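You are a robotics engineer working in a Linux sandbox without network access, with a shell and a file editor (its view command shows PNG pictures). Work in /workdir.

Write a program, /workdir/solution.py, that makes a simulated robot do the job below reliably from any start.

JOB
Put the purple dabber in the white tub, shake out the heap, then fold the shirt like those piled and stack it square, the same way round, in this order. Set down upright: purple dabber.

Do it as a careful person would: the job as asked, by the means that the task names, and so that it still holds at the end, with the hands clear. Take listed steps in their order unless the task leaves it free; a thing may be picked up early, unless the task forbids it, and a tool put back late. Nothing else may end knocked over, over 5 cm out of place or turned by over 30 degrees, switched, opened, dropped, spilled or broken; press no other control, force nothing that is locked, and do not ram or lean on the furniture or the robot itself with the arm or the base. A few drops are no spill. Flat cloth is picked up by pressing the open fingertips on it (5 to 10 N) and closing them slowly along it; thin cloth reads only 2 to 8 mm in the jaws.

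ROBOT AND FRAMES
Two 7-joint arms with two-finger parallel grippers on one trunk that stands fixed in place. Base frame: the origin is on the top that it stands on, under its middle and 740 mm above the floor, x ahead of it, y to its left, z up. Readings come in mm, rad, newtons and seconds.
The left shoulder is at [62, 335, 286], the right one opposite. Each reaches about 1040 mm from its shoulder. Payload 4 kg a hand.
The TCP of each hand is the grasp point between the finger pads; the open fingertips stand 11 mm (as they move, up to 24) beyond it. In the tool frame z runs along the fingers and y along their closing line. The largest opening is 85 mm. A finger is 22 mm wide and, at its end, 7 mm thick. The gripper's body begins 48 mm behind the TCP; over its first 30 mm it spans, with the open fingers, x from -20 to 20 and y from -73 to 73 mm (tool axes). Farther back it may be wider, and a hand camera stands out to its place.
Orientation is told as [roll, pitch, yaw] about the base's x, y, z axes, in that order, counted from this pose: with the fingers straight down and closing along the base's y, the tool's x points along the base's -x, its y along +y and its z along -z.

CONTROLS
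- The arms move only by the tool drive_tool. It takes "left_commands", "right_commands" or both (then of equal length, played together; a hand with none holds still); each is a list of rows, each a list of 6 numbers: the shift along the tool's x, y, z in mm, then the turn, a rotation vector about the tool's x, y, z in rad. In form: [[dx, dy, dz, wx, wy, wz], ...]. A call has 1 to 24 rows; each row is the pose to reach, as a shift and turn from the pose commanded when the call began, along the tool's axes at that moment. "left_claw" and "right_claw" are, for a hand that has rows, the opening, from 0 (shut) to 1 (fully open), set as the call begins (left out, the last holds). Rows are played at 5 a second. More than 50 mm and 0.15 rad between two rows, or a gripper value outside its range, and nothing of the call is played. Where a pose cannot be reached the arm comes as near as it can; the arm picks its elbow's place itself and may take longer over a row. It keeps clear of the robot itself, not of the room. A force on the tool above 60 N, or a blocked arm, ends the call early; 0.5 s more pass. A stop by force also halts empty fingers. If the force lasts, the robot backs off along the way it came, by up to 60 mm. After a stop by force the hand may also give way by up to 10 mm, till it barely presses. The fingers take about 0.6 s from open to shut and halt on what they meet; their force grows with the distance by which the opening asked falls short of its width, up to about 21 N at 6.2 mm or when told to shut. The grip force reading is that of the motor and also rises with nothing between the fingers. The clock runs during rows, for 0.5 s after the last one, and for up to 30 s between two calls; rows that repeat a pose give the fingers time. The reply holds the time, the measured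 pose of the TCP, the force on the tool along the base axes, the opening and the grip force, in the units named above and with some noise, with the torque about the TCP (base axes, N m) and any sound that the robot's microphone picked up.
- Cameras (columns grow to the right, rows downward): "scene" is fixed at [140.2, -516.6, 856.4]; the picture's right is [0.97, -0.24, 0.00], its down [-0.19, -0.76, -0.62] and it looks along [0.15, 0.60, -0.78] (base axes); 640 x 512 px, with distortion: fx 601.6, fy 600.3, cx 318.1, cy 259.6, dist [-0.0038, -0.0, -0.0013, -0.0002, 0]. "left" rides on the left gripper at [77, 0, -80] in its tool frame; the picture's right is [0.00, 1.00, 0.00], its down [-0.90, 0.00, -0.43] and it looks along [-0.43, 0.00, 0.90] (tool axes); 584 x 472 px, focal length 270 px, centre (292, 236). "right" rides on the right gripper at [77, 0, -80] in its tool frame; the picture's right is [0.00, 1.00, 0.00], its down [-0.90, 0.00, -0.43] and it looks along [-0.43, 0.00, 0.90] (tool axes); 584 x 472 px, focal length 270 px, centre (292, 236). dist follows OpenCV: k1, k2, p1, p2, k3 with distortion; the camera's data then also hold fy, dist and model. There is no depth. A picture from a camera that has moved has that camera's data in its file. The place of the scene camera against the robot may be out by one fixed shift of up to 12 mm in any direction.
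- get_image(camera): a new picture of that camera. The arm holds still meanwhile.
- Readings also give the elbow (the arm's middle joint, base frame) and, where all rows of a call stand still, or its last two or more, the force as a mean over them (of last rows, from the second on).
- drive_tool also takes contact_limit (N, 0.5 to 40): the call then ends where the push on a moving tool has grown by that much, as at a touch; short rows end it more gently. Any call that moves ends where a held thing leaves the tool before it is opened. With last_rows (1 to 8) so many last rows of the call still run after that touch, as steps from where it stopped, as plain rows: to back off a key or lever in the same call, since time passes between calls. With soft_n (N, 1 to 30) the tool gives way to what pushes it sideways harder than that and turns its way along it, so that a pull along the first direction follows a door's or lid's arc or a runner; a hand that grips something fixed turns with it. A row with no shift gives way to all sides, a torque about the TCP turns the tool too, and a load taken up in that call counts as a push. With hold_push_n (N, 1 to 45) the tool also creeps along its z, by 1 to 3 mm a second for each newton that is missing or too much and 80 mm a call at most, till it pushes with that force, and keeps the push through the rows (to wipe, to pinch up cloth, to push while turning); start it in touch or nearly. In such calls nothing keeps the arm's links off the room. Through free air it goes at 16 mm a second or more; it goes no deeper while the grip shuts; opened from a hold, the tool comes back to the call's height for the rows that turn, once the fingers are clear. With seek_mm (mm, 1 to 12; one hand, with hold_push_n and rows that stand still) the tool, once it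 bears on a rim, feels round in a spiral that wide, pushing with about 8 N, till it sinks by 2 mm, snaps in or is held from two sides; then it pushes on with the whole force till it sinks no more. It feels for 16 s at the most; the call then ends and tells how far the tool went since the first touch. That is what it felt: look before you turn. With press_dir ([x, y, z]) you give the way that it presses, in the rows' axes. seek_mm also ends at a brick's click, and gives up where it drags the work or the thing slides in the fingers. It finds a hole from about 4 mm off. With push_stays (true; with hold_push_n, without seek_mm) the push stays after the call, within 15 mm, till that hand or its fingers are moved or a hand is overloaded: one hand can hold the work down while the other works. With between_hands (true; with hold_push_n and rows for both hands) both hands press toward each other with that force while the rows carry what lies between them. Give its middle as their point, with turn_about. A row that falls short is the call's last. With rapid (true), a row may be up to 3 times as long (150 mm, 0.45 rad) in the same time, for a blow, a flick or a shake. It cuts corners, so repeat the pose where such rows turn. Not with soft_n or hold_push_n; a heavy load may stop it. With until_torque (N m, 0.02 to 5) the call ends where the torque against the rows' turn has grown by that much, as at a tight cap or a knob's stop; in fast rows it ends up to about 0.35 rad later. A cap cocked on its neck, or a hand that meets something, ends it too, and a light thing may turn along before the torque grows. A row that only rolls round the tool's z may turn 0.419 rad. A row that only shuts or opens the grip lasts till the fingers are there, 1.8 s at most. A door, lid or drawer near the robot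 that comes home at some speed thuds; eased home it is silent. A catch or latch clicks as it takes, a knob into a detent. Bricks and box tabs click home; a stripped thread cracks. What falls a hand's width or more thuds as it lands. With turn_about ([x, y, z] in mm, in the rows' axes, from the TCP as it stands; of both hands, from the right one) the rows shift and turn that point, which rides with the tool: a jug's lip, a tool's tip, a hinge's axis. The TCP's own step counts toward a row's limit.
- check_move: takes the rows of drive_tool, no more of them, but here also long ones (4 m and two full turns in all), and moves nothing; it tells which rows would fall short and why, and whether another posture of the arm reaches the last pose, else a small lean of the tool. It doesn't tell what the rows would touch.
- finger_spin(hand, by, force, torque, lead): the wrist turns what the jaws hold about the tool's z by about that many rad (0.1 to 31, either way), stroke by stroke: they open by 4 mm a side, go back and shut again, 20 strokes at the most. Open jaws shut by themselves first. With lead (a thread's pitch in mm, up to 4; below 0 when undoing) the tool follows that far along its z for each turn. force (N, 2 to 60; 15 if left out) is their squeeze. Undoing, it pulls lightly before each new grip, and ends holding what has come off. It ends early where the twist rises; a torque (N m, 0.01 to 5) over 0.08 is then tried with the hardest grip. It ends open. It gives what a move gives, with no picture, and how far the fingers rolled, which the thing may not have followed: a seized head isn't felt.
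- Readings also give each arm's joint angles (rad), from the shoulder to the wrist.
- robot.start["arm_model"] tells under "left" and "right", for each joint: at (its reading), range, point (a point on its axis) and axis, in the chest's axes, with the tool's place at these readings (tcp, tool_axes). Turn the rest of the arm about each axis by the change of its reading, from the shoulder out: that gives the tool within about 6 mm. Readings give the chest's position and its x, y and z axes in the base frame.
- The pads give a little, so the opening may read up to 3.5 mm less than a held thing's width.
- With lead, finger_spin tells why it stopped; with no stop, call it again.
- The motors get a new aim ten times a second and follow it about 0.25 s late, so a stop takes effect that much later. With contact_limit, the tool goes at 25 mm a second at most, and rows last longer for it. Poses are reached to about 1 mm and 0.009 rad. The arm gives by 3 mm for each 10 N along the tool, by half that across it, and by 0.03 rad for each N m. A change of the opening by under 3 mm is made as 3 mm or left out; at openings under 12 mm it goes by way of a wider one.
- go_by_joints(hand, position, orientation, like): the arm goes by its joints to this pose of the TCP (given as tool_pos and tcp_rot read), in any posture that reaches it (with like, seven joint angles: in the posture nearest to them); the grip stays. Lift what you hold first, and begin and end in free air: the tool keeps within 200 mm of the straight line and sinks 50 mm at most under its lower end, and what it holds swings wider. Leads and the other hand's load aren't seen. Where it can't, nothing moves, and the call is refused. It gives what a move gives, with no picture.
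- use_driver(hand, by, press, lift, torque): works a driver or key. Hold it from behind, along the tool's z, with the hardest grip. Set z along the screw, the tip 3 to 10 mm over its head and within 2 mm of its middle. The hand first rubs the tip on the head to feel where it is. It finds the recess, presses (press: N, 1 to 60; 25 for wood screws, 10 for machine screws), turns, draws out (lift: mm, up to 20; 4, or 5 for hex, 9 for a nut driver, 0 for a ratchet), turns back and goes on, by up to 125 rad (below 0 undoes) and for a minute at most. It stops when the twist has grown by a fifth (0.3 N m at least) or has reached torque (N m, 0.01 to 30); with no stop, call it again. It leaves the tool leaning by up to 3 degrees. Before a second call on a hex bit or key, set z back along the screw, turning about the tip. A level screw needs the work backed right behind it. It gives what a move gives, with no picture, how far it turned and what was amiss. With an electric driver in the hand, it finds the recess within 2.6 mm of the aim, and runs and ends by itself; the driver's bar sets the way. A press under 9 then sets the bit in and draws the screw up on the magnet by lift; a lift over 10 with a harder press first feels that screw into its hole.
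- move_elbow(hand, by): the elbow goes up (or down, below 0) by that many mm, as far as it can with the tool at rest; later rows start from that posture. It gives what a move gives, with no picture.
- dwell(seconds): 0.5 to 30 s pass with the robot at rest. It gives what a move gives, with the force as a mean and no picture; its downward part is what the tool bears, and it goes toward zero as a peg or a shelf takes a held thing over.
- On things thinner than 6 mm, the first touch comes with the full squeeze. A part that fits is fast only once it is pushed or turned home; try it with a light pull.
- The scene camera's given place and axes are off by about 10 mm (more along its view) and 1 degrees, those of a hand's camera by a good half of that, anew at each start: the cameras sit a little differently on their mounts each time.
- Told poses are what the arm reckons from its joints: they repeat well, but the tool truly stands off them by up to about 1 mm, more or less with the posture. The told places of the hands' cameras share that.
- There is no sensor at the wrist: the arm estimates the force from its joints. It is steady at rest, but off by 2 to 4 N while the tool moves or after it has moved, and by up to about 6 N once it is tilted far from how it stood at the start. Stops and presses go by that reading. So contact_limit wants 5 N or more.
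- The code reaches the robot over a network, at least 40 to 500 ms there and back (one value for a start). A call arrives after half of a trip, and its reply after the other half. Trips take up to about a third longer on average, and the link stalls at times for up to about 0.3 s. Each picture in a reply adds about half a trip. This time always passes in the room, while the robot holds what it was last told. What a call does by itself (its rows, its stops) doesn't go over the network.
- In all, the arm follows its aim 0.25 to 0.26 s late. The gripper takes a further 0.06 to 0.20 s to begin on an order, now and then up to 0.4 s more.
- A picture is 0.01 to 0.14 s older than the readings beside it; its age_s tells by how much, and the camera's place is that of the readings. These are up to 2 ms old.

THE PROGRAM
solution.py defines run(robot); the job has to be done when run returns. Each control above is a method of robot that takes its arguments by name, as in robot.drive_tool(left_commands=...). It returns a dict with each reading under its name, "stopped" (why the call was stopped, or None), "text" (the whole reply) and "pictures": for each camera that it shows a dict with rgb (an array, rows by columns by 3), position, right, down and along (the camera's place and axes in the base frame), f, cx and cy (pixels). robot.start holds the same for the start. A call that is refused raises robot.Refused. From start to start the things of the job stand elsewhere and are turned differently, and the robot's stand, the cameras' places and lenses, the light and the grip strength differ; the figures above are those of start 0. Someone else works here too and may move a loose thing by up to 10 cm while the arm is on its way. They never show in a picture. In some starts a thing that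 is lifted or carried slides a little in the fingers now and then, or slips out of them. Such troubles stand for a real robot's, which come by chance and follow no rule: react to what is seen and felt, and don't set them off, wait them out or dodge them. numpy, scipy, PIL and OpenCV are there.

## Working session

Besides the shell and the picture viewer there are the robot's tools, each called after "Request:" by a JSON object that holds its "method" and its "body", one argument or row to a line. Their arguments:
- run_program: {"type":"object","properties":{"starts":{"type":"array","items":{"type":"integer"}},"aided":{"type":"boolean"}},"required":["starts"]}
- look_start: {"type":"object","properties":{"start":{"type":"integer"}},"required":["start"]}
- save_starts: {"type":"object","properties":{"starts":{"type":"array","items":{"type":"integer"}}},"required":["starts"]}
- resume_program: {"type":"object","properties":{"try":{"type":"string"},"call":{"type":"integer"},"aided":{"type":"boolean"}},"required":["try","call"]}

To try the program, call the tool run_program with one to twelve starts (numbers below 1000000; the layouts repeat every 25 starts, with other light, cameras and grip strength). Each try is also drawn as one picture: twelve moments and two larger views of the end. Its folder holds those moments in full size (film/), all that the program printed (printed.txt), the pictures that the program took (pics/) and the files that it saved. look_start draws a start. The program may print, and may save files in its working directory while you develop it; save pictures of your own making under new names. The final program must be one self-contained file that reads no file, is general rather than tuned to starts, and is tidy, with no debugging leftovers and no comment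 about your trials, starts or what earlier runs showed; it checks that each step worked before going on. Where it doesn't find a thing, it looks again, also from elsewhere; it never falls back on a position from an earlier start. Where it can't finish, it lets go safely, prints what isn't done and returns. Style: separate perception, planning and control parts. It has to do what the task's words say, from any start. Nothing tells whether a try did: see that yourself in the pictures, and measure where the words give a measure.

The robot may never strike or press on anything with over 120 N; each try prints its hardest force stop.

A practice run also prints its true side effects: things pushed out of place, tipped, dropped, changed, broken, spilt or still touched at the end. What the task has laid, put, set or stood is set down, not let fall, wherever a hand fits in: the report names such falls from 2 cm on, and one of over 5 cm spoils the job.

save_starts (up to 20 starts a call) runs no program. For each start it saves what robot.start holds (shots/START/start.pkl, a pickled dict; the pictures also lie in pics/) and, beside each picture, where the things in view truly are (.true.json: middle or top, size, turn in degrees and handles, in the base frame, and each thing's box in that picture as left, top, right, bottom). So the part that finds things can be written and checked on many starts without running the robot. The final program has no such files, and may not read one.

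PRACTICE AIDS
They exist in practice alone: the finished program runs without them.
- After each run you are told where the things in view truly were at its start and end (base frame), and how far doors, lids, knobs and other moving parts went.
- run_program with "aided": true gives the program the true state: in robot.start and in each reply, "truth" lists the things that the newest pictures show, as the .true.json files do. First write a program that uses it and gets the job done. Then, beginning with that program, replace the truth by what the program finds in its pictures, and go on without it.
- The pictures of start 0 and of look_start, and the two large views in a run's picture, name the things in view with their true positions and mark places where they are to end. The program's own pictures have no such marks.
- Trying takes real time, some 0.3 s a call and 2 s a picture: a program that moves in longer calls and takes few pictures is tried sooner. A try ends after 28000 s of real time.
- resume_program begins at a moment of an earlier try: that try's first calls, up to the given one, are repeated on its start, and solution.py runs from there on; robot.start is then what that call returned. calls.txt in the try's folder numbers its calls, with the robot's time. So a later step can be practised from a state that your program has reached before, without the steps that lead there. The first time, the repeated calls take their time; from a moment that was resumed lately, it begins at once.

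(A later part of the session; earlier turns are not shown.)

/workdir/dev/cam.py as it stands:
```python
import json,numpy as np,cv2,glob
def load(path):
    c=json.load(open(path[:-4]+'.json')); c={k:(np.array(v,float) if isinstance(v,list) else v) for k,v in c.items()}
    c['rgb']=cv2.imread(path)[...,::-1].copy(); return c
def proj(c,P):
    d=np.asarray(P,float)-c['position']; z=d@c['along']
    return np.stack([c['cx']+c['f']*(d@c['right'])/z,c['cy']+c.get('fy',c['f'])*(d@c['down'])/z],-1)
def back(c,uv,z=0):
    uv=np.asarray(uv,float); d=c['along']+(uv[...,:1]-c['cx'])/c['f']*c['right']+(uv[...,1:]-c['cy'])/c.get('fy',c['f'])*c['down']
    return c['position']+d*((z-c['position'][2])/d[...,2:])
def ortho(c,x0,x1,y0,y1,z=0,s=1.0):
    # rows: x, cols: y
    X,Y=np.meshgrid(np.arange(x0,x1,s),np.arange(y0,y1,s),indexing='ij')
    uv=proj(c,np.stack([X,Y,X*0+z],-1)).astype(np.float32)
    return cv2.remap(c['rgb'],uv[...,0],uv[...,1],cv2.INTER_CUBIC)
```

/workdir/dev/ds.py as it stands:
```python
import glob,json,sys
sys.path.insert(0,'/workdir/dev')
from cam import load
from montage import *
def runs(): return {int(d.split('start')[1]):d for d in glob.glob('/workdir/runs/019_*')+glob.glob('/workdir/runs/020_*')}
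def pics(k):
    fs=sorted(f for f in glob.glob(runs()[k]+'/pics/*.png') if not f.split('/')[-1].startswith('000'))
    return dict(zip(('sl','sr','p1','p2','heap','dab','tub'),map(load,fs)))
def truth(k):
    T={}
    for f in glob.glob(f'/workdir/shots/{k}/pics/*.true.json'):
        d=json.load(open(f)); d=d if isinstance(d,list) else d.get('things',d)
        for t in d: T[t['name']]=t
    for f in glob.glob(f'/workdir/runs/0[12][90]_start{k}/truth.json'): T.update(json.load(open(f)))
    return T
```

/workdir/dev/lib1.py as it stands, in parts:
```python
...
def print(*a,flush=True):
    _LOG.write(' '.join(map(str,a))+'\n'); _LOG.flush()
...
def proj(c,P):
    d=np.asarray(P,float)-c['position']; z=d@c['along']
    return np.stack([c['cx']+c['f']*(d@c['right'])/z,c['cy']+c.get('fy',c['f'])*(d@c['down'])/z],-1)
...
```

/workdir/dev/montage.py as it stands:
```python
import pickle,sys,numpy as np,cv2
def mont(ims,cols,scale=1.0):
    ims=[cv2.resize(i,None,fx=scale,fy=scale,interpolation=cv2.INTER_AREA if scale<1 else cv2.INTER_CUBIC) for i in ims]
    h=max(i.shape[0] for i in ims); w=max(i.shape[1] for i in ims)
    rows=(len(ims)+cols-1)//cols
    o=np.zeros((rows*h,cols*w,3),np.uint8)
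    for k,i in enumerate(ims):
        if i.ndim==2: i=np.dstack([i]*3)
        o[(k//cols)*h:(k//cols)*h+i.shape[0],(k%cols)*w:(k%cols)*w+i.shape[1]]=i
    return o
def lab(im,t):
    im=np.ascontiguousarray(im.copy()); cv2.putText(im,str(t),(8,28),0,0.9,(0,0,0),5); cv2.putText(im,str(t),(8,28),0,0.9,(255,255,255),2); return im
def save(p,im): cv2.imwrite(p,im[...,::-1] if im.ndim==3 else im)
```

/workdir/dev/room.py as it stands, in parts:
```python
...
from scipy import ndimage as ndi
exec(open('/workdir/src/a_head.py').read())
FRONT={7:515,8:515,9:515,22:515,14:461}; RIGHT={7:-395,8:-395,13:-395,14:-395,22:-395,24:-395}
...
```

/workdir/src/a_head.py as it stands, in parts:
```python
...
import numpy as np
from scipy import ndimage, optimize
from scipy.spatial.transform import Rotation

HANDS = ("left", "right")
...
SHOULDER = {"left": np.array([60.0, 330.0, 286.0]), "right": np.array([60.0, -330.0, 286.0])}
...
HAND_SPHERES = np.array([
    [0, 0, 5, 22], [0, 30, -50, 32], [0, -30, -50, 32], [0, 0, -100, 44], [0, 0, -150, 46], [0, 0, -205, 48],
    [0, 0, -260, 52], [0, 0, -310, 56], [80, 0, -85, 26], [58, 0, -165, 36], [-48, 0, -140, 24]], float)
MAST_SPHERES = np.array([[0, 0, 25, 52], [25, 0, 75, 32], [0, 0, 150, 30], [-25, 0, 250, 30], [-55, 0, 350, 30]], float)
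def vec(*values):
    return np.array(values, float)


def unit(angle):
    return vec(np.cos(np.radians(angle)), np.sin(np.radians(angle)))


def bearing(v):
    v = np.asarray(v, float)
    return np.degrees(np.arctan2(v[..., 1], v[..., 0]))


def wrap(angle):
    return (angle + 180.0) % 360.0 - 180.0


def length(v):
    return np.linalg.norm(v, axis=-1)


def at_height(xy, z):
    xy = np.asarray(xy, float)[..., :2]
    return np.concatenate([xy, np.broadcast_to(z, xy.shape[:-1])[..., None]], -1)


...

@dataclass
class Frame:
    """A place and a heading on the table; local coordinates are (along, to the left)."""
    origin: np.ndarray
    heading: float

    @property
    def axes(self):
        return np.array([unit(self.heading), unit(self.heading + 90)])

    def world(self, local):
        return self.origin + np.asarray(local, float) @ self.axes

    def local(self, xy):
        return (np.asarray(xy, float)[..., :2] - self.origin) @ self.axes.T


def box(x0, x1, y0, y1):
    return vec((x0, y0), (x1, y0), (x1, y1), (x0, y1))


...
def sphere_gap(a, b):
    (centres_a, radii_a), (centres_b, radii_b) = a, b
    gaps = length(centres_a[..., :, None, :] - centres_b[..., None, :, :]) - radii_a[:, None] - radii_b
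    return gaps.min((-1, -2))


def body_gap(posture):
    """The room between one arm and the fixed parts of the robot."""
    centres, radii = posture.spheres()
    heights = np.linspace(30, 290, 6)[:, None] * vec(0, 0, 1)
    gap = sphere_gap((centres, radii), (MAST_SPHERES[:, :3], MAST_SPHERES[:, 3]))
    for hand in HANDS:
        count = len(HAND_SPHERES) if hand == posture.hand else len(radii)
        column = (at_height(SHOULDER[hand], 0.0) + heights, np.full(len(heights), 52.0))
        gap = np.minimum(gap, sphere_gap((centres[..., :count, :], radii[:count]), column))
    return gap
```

View /workdir/viz/t.png

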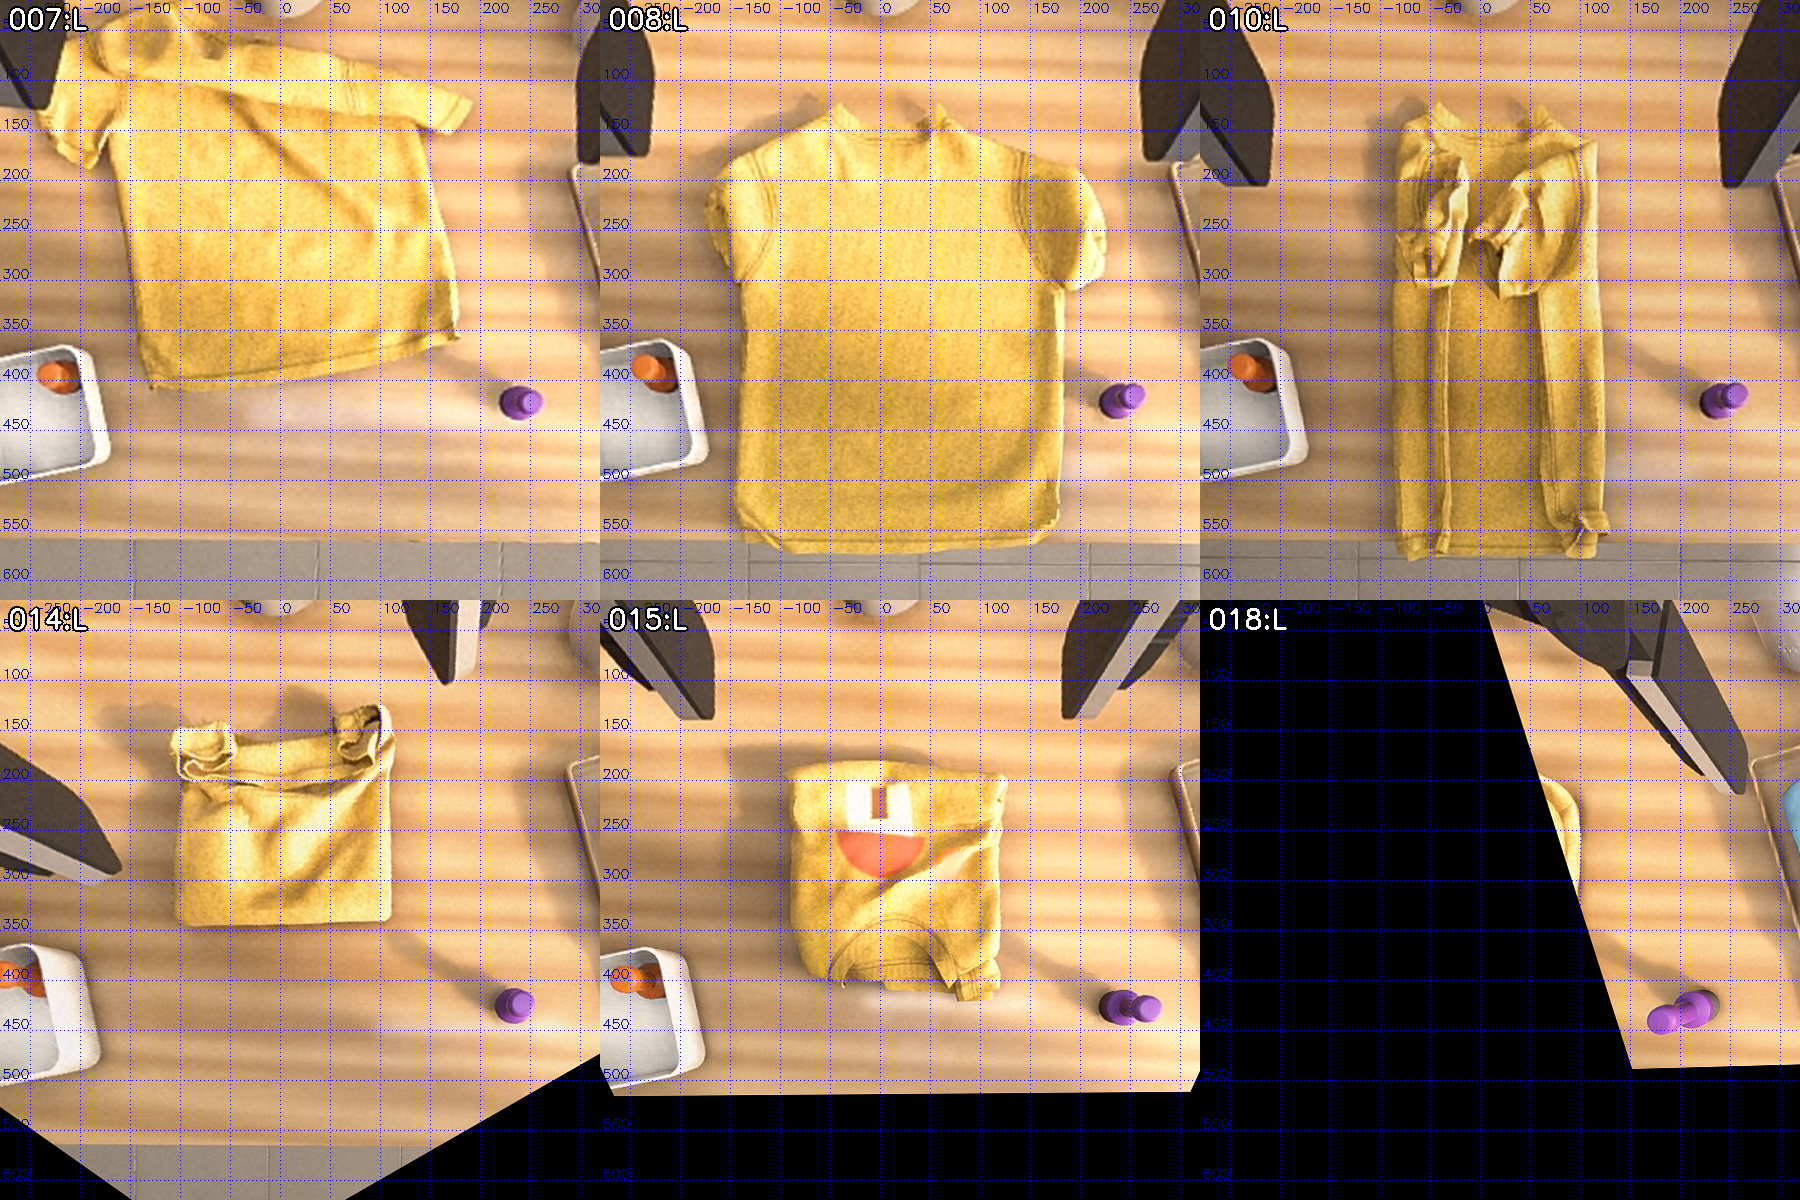

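```bash
cd /workdir && python3 - <<'EOF'
s=open('src/a_head.py').read()
s=s.replace("from scipy import ndimage, optimize\n","from scipy import linalg, ndimage, spatial\n")
s=s.replace('''def box(x0, x1, y0, y1):
    return vec((x0, y0), (x1, y0), (x1, y1), (x0, y1))
''','''@dataclass
class Block:
    """A box that stands on the table."""
    frame: Frame
    size: tuple
    top: float

    def distance(self, xy):
        """The distance from its outline, below zero inside."""
        out = np.abs(self.frame.local(xy)) - np.array(self.size) / 2
        return length(np.maximum(out, 0)) + np.minimum(out.max(-1), 0)
''')
s=s.replace('''    gaps = length(centres_a[..., :, None, :] - centres_b[..., None, :, :]) - radii_a[:, None] - radii_b
    return gaps.min((-1, -2))
''','''    squares = ((centres_a ** 2).sum(-1)[..., :, None] + (centres_b ** 2).sum(-1)[..., None, :]
               - 2 * centres_a @ np.swapaxes(centres_b, -1, -2))
    return (np.sqrt(np.maximum(squares, 0)) - radii_a[:, None] - radii_b).min((-1, -2))
''')
i=s.index("def body_gap")
s=s[:i]+'''def column(hand):
    """Spheres that cover the fixed part of an arm."""
    return at_height(np.tile(SHOULDER[hand], (6, 1)), np.linspace(30, 290, 6)), np.full(6, 52.0)


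def body_gap(hand, centres, radii):
    """The room between the spheres of one arm and the fixed parts of the robot."""
    gap = sphere_gap((centres, radii), (MAST_SPHERES[:, :3], MAST_SPHERES[:, 3]))
    for other in HANDS:
        count = len(HAND_SPHERES) if other == hand else len(radii)
        gap = np.minimum(gap, sphere_gap((centres[..., :count, :], radii[:count]), column(other)))
    return gap
'''
open('src/a_head.py','w').write(s)
EOF
cat > src/b_see.py <<'EOF'


# ----------------------------------------------------------------------------
# Perception
# ----------------------------------------------------------------------------

DABBER_WIDTH, DABBER_HEIGHT = 34.0, 50.0
TUB_SIDE, TUB_HEIGHT, TUB_FLOOR = 115.0, 40.0, 4.0
PILE_HEIGHT, TRAY_BORDER = 46.0, 27.0
HEAP_HEIGHT, HEM_WIDTH, SHIRT_LENGTH = 115.0, 312.0, 440.0
CLEAR_ROWS = 280


def disc(radius):
    return cv2.getStructuringElement(cv2.MORPH_ELLIPSE, (2 * radius + 1, 2 * radius + 1))


def closed(mask, radius):
    return cv2.morphologyEx(mask.astype(np.uint8), cv2.MORPH_CLOSE, disc(radius)) > 0


def opened(mask, radius):
    return cv2.morphologyEx(mask.astype(np.uint8), cv2.MORPH_OPEN, disc(radius)) > 0


def largest(mask):
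    """The largest patch of a mask, with its holes filled."""
    labels, count = ndimage.label(mask)
    return ndimage.binary_fill_holes(labels == 1 + np.argmax(np.bincount(labels.ravel())[1:])) if count else mask


def pixels_of(mask):
    return np.argwhere(mask)[:, ::-1].astype(float)


def border_of(mask):
    contours, _ = cv2.findContours(mask.astype(np.uint8), cv2.RETR_EXTERNAL, cv2.CHAIN_APPROX_NONE)
    return max(contours, key=len)[:, 0].astype(float)


class View:
    """A picture of a hand camera, with its colours sorted out."""

    def __init__(self, picture, robot_parts):
        self.rgb = np.ascontiguousarray(picture["rgb"], np.uint8)
        self.place = np.array(picture["position"], float)
        self.axes = np.array([picture[name] for name in ("right", "down", "along")], float)
        self.focus, self.middle = picture["f"], vec(picture["cx"], picture["cy"])
        self.clear = self.clear_of(robot_parts)
        red, green, blue = cv2.GaussianBlur(self.rgb.astype(np.float32), (0, 0), 0.8).transpose(2, 0, 1)
        # The lack of blue sets the yellow shirt off from the wood, and the wood from what is white or grey.
        tan = (green - blue) / np.minimum(1, (green + 5) / 180)
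        warm = (red > green) & (green > blue + 28) & (green > 120) & (green < 245) & (red - green < 1.1 * (green - blue))
        tans = tan[warm] if warm.any() else vec(55)
        wood = np.percentile(tans[tans < np.percentile(tans, 25) + 30], 90)
        self.yellow = (tan > wood + 17) & (red - green < 0.75 * (green - blue)) & (green > 40) & (red > green - 8)
        self.red = (red - green > 55) & (red - green > 1.15 * (green - blue)) & (red > blue + 50)
        self.purple = (blue > green + 22) & (red > green + 8)
        self.blue = (blue > red + 22) & (green > red + 12)
        self.wood = (tan > 0.48 * wood) & (red >= green - 8)
        self.white = (tan < 0.48 * wood) & (green > 90) & ~self.blue
        self.glare = green > 246

    def clear_of(self, robot_parts):
        """The pixels in which no part of the robot stands."""
        clear = np.ones(self.rgb.shape[:2], np.uint8)
        clear[CLEAR_ROWS:] = 0
        for centres, radii in robot_parts:
            for centre, radius in zip(centres, radii):
                depth = (centre - self.place) @ self.axes[2]
                if depth > radius:
                    cv2.circle(clear, [int(v) for v in self.project(centre)], int(self.focus * radius / depth), 0, -1)
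        return clear > 0

    def project(self, points):
        seen = (points - self.place) @ self.axes.T
        return self.middle + self.focus * seen[..., :2] / np.maximum(seen[..., 2:], 1)

    def on_plane(self, pixels, z):
        """The places at a given height that these pixels show."""
        rays = at_height((pixels - self.middle) / self.focus, 1.0) @ self.axes
        return self.place[:2] + rays[..., :2] * (z - self.place[2]) / np.minimum(rays[..., 2:], -0.05)

    def sample(self, mask, places, z):
        """What a mask holds at a grid of places at a given height."""
        pixels = self.project(at_height(places, z)).astype(np.float32)
        return cv2.remap(mask.astype(np.float32), pixels[..., 0], pixels[..., 1], cv2.INTER_LINEAR)

    def near(self, block, margin, z):
        """The pixels that show the surroundings of a block."""
        places = self.on_plane(np.indices(self.clear.shape).transpose(1, 2, 0)[..., ::-1], z)
        return block.distance(places) < margin

    def cuts(self, mask):
        """Whether a patch runs out of the clear part of the picture."""
        return bool((mask & ~ndimage.binary_erosion(self.clear, iterations=2)).any())


def grid(x_range, y_range, step):
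    return np.stack(np.meshgrid(np.arange(*x_range, step), np.arange(*y_range, step), indexing="ij"), -1).astype(float)


def find_table(views):
    """The part of the table top that the views show."""
    places = grid((100, 900), (-1200, 1200), 4)
    wood = sum(view.sample(view.wood & view.clear, places, 0) for view in views) > 0.5
    wood = largest(opened(closed(wood, 3), 4))
    x, y = places[..., 0], places[..., 1]
    columns, rows = wood.sum(0) > 20, wood.sum(1) > 100
    front = np.median(np.where(wood, x, 0).max(0)[columns])
    right, left = np.median(np.where(wood, y, 0).min(1)[rows]), np.median(np.where(wood, y, 0).max(1)[rows])
    return Block(Frame(vec(0, (left + right) / 2), 0), (2 * front, left - right), 0)


def find_tub(view, around=None):
    """The white square with wood round it, as a block, and how well it shows (0 to 1)."""
    step = 4 if around is None else 2
    area = ((100, 700), (-1100, 1100)) if around is None else [(v - 200, v + 200) for v in around]
    places = grid(*area, step)
    white = view.sample((view.white | view.red) & view.clear, places, TUB_HEIGHT)
    wood = view.sample(view.wood & ~view.red & view.clear, places, TUB_HEIGHT)
    offsets = grid(*[(-96, 97)] * 2, step)
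    best = (0.0, None)
    for heading in range(0, 90, 2 * step):
        out = Block(Frame(vec(0, 0), heading), (TUB_SIDE - 20, TUB_SIDE - 20), 0).distance(offsets) - 10
        inside, rim, ring = (np.float32(part / part.sum()) for part in (out < 0, abs(out + 5) < 5, abs(out - 6) < 6))
        score = (cv2.filter2D(white - 2 * wood, -1, (inside + rim) / 2) + cv2.filter2D(wood - white, -1, ring)) / 2
        at = np.unravel_index(score.argmax(), score.shape)
        if score[at] > best[0]:
            best = (float(score[at]), Block(Frame(places[at], heading), (TUB_SIDE, TUB_SIDE), TUB_FLOOR + DABBER_HEIGHT))
    return best[::-1]


def find_in_tub(view, tub):
    """The place of the orange dabber that is in the tub already, or None."""
    patch = largest(opened(view.red & view.near(tub, 0, 30), 1))
    return view.on_plane(pixels_of(patch).mean(0), 33) if patch.sum() > 25 else None


@dataclass
class Dabber:
    """Where the purple dabber is, and for one that lies, the direction from its foot to its knob."""
    place: np.ndarray
    lying: float = None


def find_dabber(view):
    patch = largest(opened(view.purple, 1))
    if patch.sum() < 25:
        return None
    return Dabber(view.on_plane(pixels_of(patch).mean(0), 28))


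def find_pile(view):
    """The top shirt of the pile as a block that heads from its collar to its fold, and the area seen."""
    patch = largest(opened(view.blue & view.clear, 1))
    if patch.sum() < 400:
        return None, 0.0
    border = view.on_plane(border_of(patch), PILE_HEIGHT - 4).astype(np.float32)
    middle, size, heading = cv2.minAreaRect(border)
    frame = Frame(vec(*middle), heading + 90 * (size[1] > size[0]))
    print_pixels = pixels_of(patch & ~view.blue)
    if len(print_pixels) and frame.local(view.on_plane(print_pixels.mean(0), PILE_HEIGHT))[0] < 0:
        frame.heading += 180
    frame.heading = wrap(frame.heading)
    return Block(frame, (max(size), min(size)), PILE_HEIGHT), cv2.contourArea(border)


@dataclass
class Corner:
    place: np.ndarray
    outward: float
    angle: float


class Outline:
    """The edge of the shirt as seen from above: points 2 mm apart, anticlockwise."""

    def __init__(self, view, patch, z):
        points = ndimage.gaussian_filter1d(view.on_plane(border_of(patch), z), 1.0, axis=0, mode="wrap")
        self.area = cv2.contourArea(points.astype(np.float32), oriented=True)
        points = points[::1 if self.area > 0 else -1]
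        points = np.vstack([points, points[:1]])
        run = np.r_[0, np.cumsum(length(np.diff(points, axis=0)))]
        self.points = np.stack([np.interp(np.arange(0, run[-1], 2.0), run, v) for v in points.T], -1)
        self.area, self.cut = abs(self.area), view.cuts(patch)
        self.middle = view.on_plane(pixels_of(patch), z).mean(0)
        roof = largest(opened(view.red & patch, 1))
        seen = roof.sum() * ((view.place[2] - z) / view.focus) ** 2
        self.roof = view.on_plane(pixels_of(roof).mean(0), z) if seen > 400 else None

    def corners(self, reach, bluntest):
        """The corners that point outward, judged over a given length of the edge to both sides."""
        count = int(reach / 2)
        before, after = self.points - np.roll(self.points, count, 0), np.roll(self.points, -count, 0) - self.points
        turn = wrap(bearing(after) - bearing(before))
        peaks = (turn == ndimage.maximum_filter1d(turn, 2 * count + 1, mode="wrap")) & (turn > 180 - bluntest)
        return [Corner(self.points[k], bearing(before[k]) + turn[k] / 2 - 90, 180 - turn[k])
                for k in np.flatnonzero(peaks)]

    def sides(self, frame, stations):
        """The right and the left edge, across a frame, at given distances along it."""
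        along, across = frame.local(self.points).T
        near = np.abs(along - np.clip(stations, along.min(), along.max())[:, None]) < 2.5
        return np.where(near, across, np.inf).min(1), np.where(near, across, -np.inf).max(1)

    def block(self, top):
        middle, size, heading = cv2.minAreaRect(self.points.astype(np.float32))
        return Block(Frame(vec(*middle), heading), size, top)


def find_shirt(view, z):
    """The outline of the yellow shirt, taken to be at a given height, or None."""
    rough = largest(closed(opened(view.yellow & view.clear, 1), 3))
    if rough.sum() < 500:
        return None
    # Colour models made from this picture settle the edge where sun or shade hides the yellow.
    away, within = ndimage.distance_transform_edt(~rough), ndimage.distance_transform_edt(rough)
    labels = np.select([within > 3, rough | (view.glare & (away < 12)), away < 25],
                       [cv2.GC_FGD, cv2.GC_PR_FGD, cv2.GC_PR_BGD], cv2.GC_BGD).astype(np.uint8)
    window = ndimage.find_objects((away < 45).astype(int))[0]
    cv2.setRNGSeed(0)
    labels[window] = cv2.grabCut(view.rgb[window].copy(), labels[window].copy(), None, np.zeros((1, 65)),
                                 np.zeros((1, 65)), 3, cv2.GC_INIT_WITH_MASK)[0]
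    return Outline(view, largest(opened(labels % 2 == 1, 1)), z)


def far_corners(outline):
    """Pairs of sharp corners, the farthest apart first."""
    corners = outline.corners(16, 115)
    if len(corners) < 2:
        corners = outline.corners(16, 170)
    return sorted(itertools.combinations(corners, 2), key=lambda pair: -length(pair[0].place - pair[1].place))
EOF
cat > dev/p1.py <<'EOF'
import sys,time; sys.path.insert(0,'/workdir/dev')
from ds import *
for f in ('a_head','b_see'): exec(open(f'/workdir/src/{f}.py').read())
PARTS=[column(h) for h in HANDS]+[(MAST_SPHERES[:,:3],MAST_SPHERES[:,3])]
if __name__=='__main__':
  np.set_printoptions(precision=0,suppress=True)
  ims=[]
  for k in sorted(runs()):
    t=time.time(); P=pics(k); T=truth(k); V={n:View(c,PARTS) for n,c in P.items()}; t1=time.time()-t
    tb=find_table([V['sl'],V['sr']]); s=f"{k:2d} table {tb.size[0]/2:.0f} {tb.frame.origin[1]-tb.size[1]/2:.0f} {tb.frame.origin[1]+tb.size[1]/2:.0f}"
    tt=T['white tub']; t=time.time()
    for n in('sl','sr','tub'):
        if n in V:
            b,q=find_tub(V[n],None if n!='tub' else tt['centre'][:2]); s+=f" | {n} {q:.2f}"
            if q>0.3: s+=f" {b.frame.origin-tt['centre'][:2]} {(b.frame.heading-tt['yaw']+45)%90-45:.0f}"
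    t2=time.time()-t
    if 'tub' in V: s+=f" or {find_in_tub(V['tub'],b)-T['orange dabber']['centre'][:2]}"
    for n in('sl','sr','dab'):
        d=find_dabber(V[n]) if n in V else None
        if d: s+=f" | d{n} {d.place-T['purple dabber']['centre'][:2]}"
    tp=T['folded blue painting shirt']
    for n in('sl','sr','p1'):
        b,a=find_pile(V[n]) if n in V else (None,0)
        if b: s+=f" | p{n} {b.frame.origin-tp['centre'][:2]} {wrap(b.frame.heading+90-tp['yaw']):.0f} {vec(*b.size)} {a/1000:.0f}"
    print(s)
    v=V.get('heap',V['sr']); o=find_shirt(v,8); im=v.rgb.copy()
    cv2.polylines(im,[np.int32(v.project(at_height(o.points,8)))],True,(255,0,0))
    for c in o.corners(16,115): cv2.circle(im,np.int32(v.project(at_height(c.place,8))),4,(0,0,255))
    for c in far_corners(o)[0]: cv2.line(im,*np.int32(v.project(at_height([c.place,c.place-20*unit(c.outward)],8))),(0,0,0),2)
    a,b=far_corners(o)[0]
    ims.append(lab(im[50:310,150:450],f'{k} {length(a.place-b.place):.0f} {a.angle:.0f} {b.angle:.0f} {o.cut:d}'))
  print(t1,t2)
  save('/workdir/viz/s.png',mont(ims,6,1.0))
EOF
python3 dev/p1.py
```

```text
 0 table 560 -448 848 | sl 0.34 [-101.  715.] 4 | sr 0.74 [-9.  3.] -4 | tub 0.84 [-6.  2.] 0 or [-5.  2.] | dsl [-2. -1.] | ddab [-4. -2.] | psl [0. 2.] 0 [217. 181.] 36 | pp1 [-0. -3.] 1 [220. 181.] 36
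 1 table 568 -556 846 | sl 0.39 [-28. 648.] -21 | sr 0.76 [ 4. -4.] 3 | tub 0.80 [ 4. -4.] -1 or [ 8. -5.] | dsl [4. 6.] | dsr [  6. -10.] | ddab [8. 2.] | psl [7. 4.] 0 [216. 180.] 35 | pp1 [4. 3.] -0 [218. 180.] 36
 2 table 556 -708 852 | sl 0.30 [-26. 746.] 10 | sr 0.73 [10.  6.] 2 | tub 0.67 [6. 8.] 2 or [8. 8.] | dsl [-3.  7.] | ddab [ 3. 12.] | psl [1. 1.] 2 [208. 172.] 33 | pp1 [-1.  1.] 1 [207. 172.] 33
 3 table 564 -460 848 | sl 0.36 [-10. 684.] -30 | sr 0.77 [-2. -8.] 2 | tub 0.80 [-2. -6.] -2 or [-0. -4.] | dsl [ 5. -0.] | ddab [ 5. -2.] | psl [ 8. -3.] 1 [214. 175.] 34 | pp1 [ 7. -2.] -0 [214. 178.] 35
 4 table 564 -848 796 | sl 0.35 [-66. 734.] -44 | sr 0.52 [ 6. 14.] -4 | dsr [ 1. -1.] | psl [-0. 16.] -1 [209. 179.] 33 | psr [-0.  0.] 1 [217. 180.] 35
 5 table 564 -452 848 | sl 0.36 [-73. 729.] -24 | sr 0.78 [-1. -3.] 0 | tub 0.79 [ 2. -4.] 0 or [ 9. -5.] | dsl [ 1. -4.] | ddab [ 6. -1.] | psl [ 1. -2.] 0 [221. 182.] 37 | pp1 [ 2. -4.] -0 [221. 185.] 37
 6 table 564 -452 848 | sl 0.31 [-27. 764.] 40 | sr 0.79 [1. 0.] -2 | tub 0.80 [2. 0.] -2 or [ 7. -4.] | dsl [4. 5.] | ddab [2. 3.] | psl [ 9. -3.] 2 [210. 171.] 33 | pp1 [7. 1.] 2 [209. 171.] 32
 7 table 516 -468 860 | sl 0.36 [ 8. 44.] -6 | sr 0.62 [4. 0.] 2 | tub 0.83 [4. 0.] 2 or [ 5. -0.] | dsl [4. 9.] | ddab [4. 4.] | psl [8. 9.] 2 [215. 178.] 35 | pp1 [-0.  5.] 1 [214. 178.] 35
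 8 table 516 -456 860 | sl 0.34 [200. 921.] -15 | sr 0.80 [4. 1.] 1 | tub 0.77 [4. 2.] 1 or [ 8. -0.] | dsl [3. 2.] | ddab [4. 6.] | psl [2. 1.] 2 [219. 179.] 36 | pp1 [ 2. -1.] 1 [219. 182.] 36
 9 table 504 -460 856 | sl 0.34 [165. 936.] 34 | sr 0.71 [-11.   0.] 0 | tub 0.77 [-10.  -2.] 0 or [-7. -1.] | dsl [-2.  2.] | dsr [ -4. -21.] | ddab [-3. -6.] | psl [ 1. -3.] 1 [210. 175.] 33 | pp1 [ 1. -1.] 1 [210. 174.] 33
10 table 564 -748 844 | sl 0.33 [-12. 791.] -22 | sr 0.53 [4. 7.] -6 | dsl [-2.  4.] | dsr [ 4. -5.] | psl [4. 1.] -1 [214. 181.] 35 | psr [ 8. -7.] 1 [215. 179.] 26
11 table 568 -556 844 | sl 0.32 [-44. 762.] -19 | sr 0.77 [ 8. -2.] -1 | tub 0.76 [ 6. -4.] -3 or [ 8. -5.] | dsl [1. 5.] | dsr [10. -4.] | ddab [8. 7.] | psl [ 9. -1.] -2 [214. 178.] 34 | psr [-45. -80.] 168 [137.  32.] 2 | pp1 [ 6. -0.] -1 [212. 177.] 34
13 table 564 -430 848 | sl 0.58 [ -1. -11.] -2 | sr 0.73 [-5.  9.] -2 | tub 0.82 [-6.  0.] 2 or [-3. -1.] | dsl [ 0. -6.] | ddab [-3. -0.] | psl [  4. -10.] 1 [213. 174.] 34 | pp1 [ 3. -5.] 2 [214. 176.] 35
14 table 468 -400 872 | sl 0.33 [ 10. 750.] 31 | sr 0.73 [-2.  2.] -3 | tub 0.81 [-2.  2.] 1 or [5. 0.] | dsl [4. 2.] | ddab [-2.  3.] | psl [ 6. -4.] 3 [213. 173.] 34 | pp1 [ 4. -0.] 2 [209. 173.] 33
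15 table 560 -834 840 | sl 0.33 [-96. 663.] 4 | sr 0.59 [-4.  7.] 4 | tub 0.70 [-4.  4.] 0 or [-3.  3.] | dsl [-6.  9.] | ddab [-5. -0.] | psl [-1.  4.] 1 [210. 174.] 33 | pp1 [-5.  3.] 1 [208. 173.] 33
16 table 616 -452 840 | sl 0.35 [-35. 719.] -5 | sr 0.78 [5. 3.] -3 | tub 0.74 [2. 4.] 1 or [3. 3.] | dsl [ 5. -2.] | ddab [1. 5.] | psl [ 8. -4.] 1 [215. 178.] 35 | pp1 [ 7. -4.] 1 [216. 179.] 35
17 table 568 -452 844 | sl 0.32 [-29. 774.] 27 | sr 0.81 [3. 2.] 1 | tub 0.77 [2. 4.] -3 or [4. 2.] | dsl [ 7. -3.] | ddab [1. 6.] | psl [11. -3.] 2 [217. 176.] 35 | pp1 [ 7. -0.] 1 [218. 179.] 36
18 table 568 -452 844 | sl 0.35 [ 57. 797.] 43 | sr 0.76 [ 1. -3.] 3 | tub 0.87 [-2. -2.] -1 or [ 0. -1.] | dsl [4. 8.] | ddab [ 1. -2.] | psl [4. 8.] 1 [222. 183.] 37 | pp1 [-1.  5.] 1 [223. 185.] 38
19 table 552 -456 844 | sl 0.31 [-73. 772.] 32 | sr 0.77 [7. 0.] 0 | tub 0.75 [6. 0.] 0 or [ 8. -3.] | dsl [-6. -2.] | dsr [  1. -27.] | ddab [4. 7.] | psl [ -4. -10.] -1 [212. 179.] 34 | pp1 [-1. -8.] 2 [210. 176.] 34
20 table 564 -456 854 | sl 0.35 [ 1. 20.] 3 | sr 0.70 [-3. -8.] 3 | tub 0.79 [ 4. -4.] -1 or [ 6. -3.] | dsl [5. 0.] | dsr [  2. -24.] | ddab [7. 1.] | psl [ 7. -3.] 1 [214. 178.] 35 | pp1 [ 4. -0.] 2 [217. 179.] 36
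21 table 560 -448 848 | sl 0.61 [ 0. 31.] 2 | sr 0.76 [ 0. -1.] 2 | tub 0.85 [0. 2.] -2 or [1. 2.] | dsl [-0.  3.] | ddab [-1.  4.] | psl [ 7. -4.] -0 [209. 175.] 33 | pp1 [4. 1.] 1 [209. 173.] 33
22 table 504 -412 860 | sl 0.49 [-3. 37.] 0 | sr 0.75 [-3.  1.] 2 | tub 0.84 [-2. -2.] 0 or [-0. -2.] | dsl [-6.  2.] | ddab [ 0. -1.] | psl [-6.  0.] 2 [215. 179.] 35 | pp1 [-4. -4.] 1 [213. 176.] 34
23 table 564 -460 850 | sl 0.31 [100. 815.] 23 | sr 0.81 [-4.  7.] -3 | tub 0.76 [-2.  6.] 1 or [1. 4.] | dsl [6. 5.] | ddab [-2.  3.] | psl [10.  1.] -1 [212. 177.] 34 | pp1 [6. 4.] 1 [212. 174.] 34
24 table 568 -836 842 | sl 0.30 | sr 0.64 [-8.  2.] 2 | tub 0.59 [-6.  2.] -2 or [ 2. -4.] | dsl [6. 3.] | ddab [-3. -2.] | psl [10.  4.] 1 [217. 178.] 35 | pp1 [4. 3.] 0 [218. 180.] 36
0.23628616333007812 0.4921860694885254
```

View /workdir/viz/s.png

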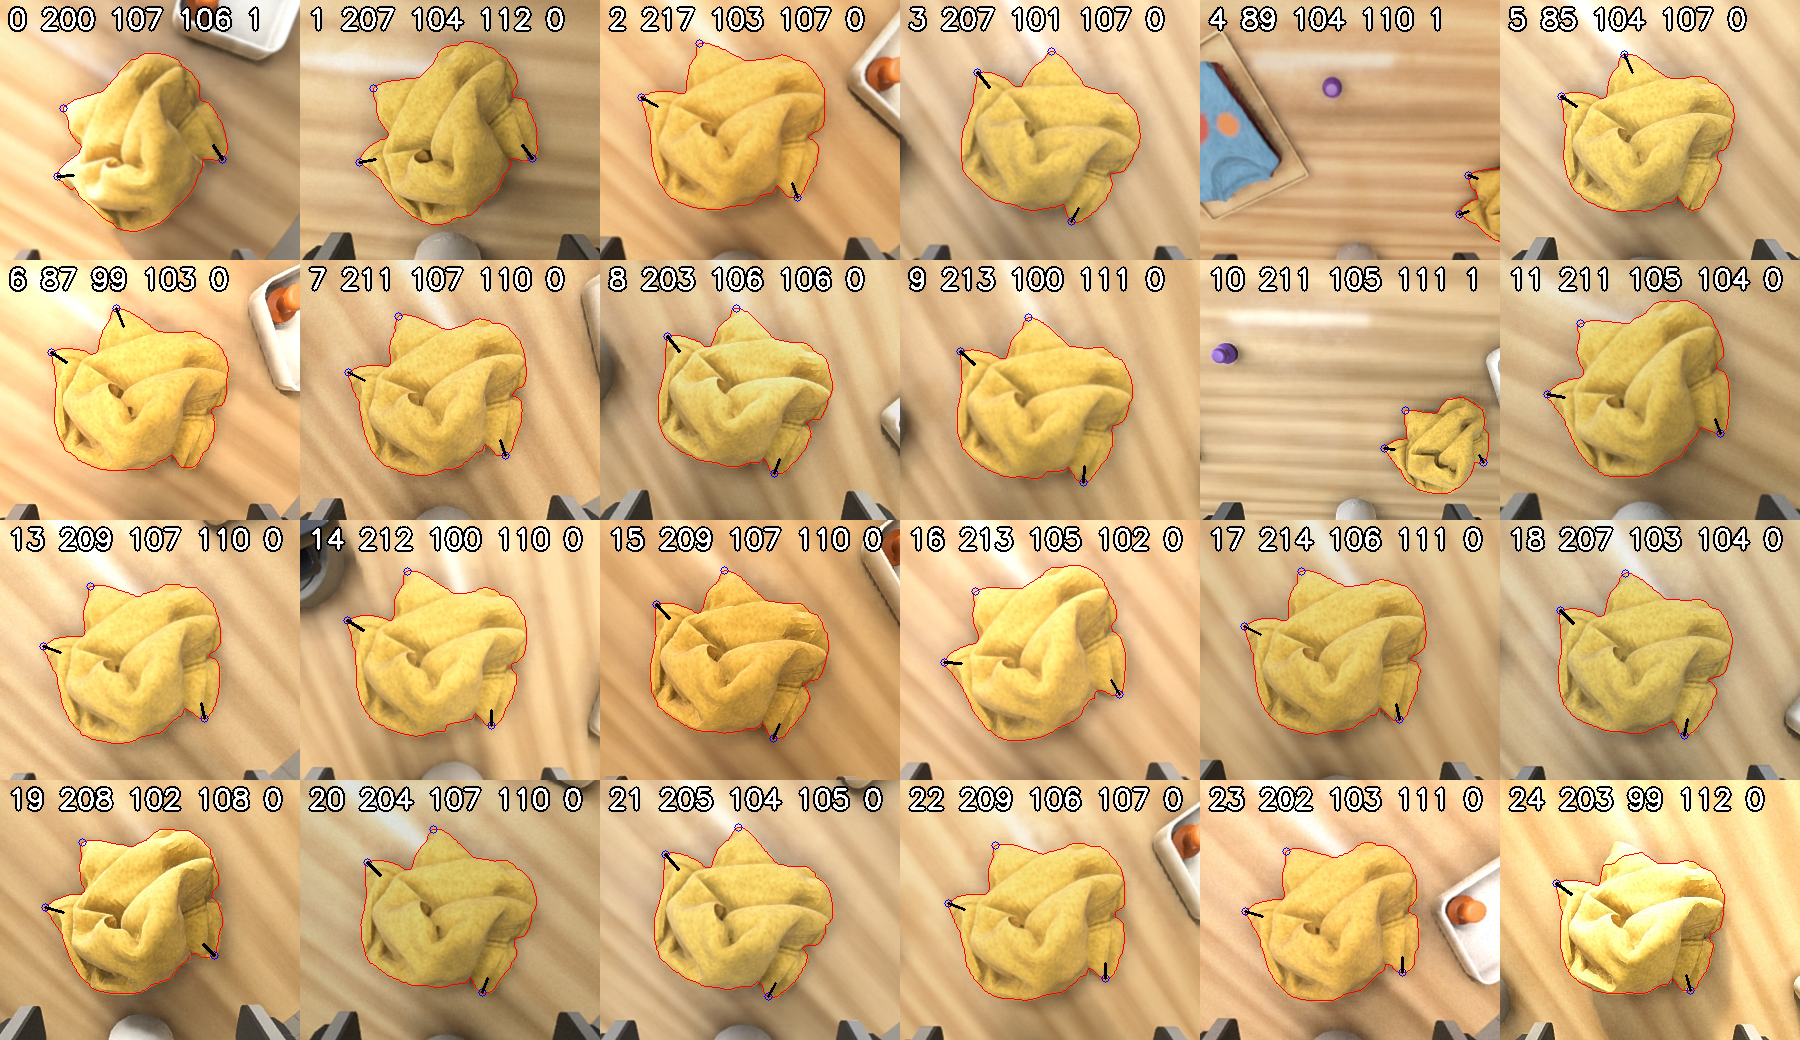

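```bash
cd /workdir && python3 - <<'EOF'
import sys; sys.path.insert(0,'/workdir/dev')
from ds import *
ims=[]
for k in (0,2,9,15,24,16):
    P=pics(k)
    for n in('sl','sr'):
        ims.append(lab(P[n]['rgb'][240:472],f'{k}{n}'))
save('/workdir/viz/s.png',mont(ims,3,1.1))
EOF
```

```text
(no output)
```

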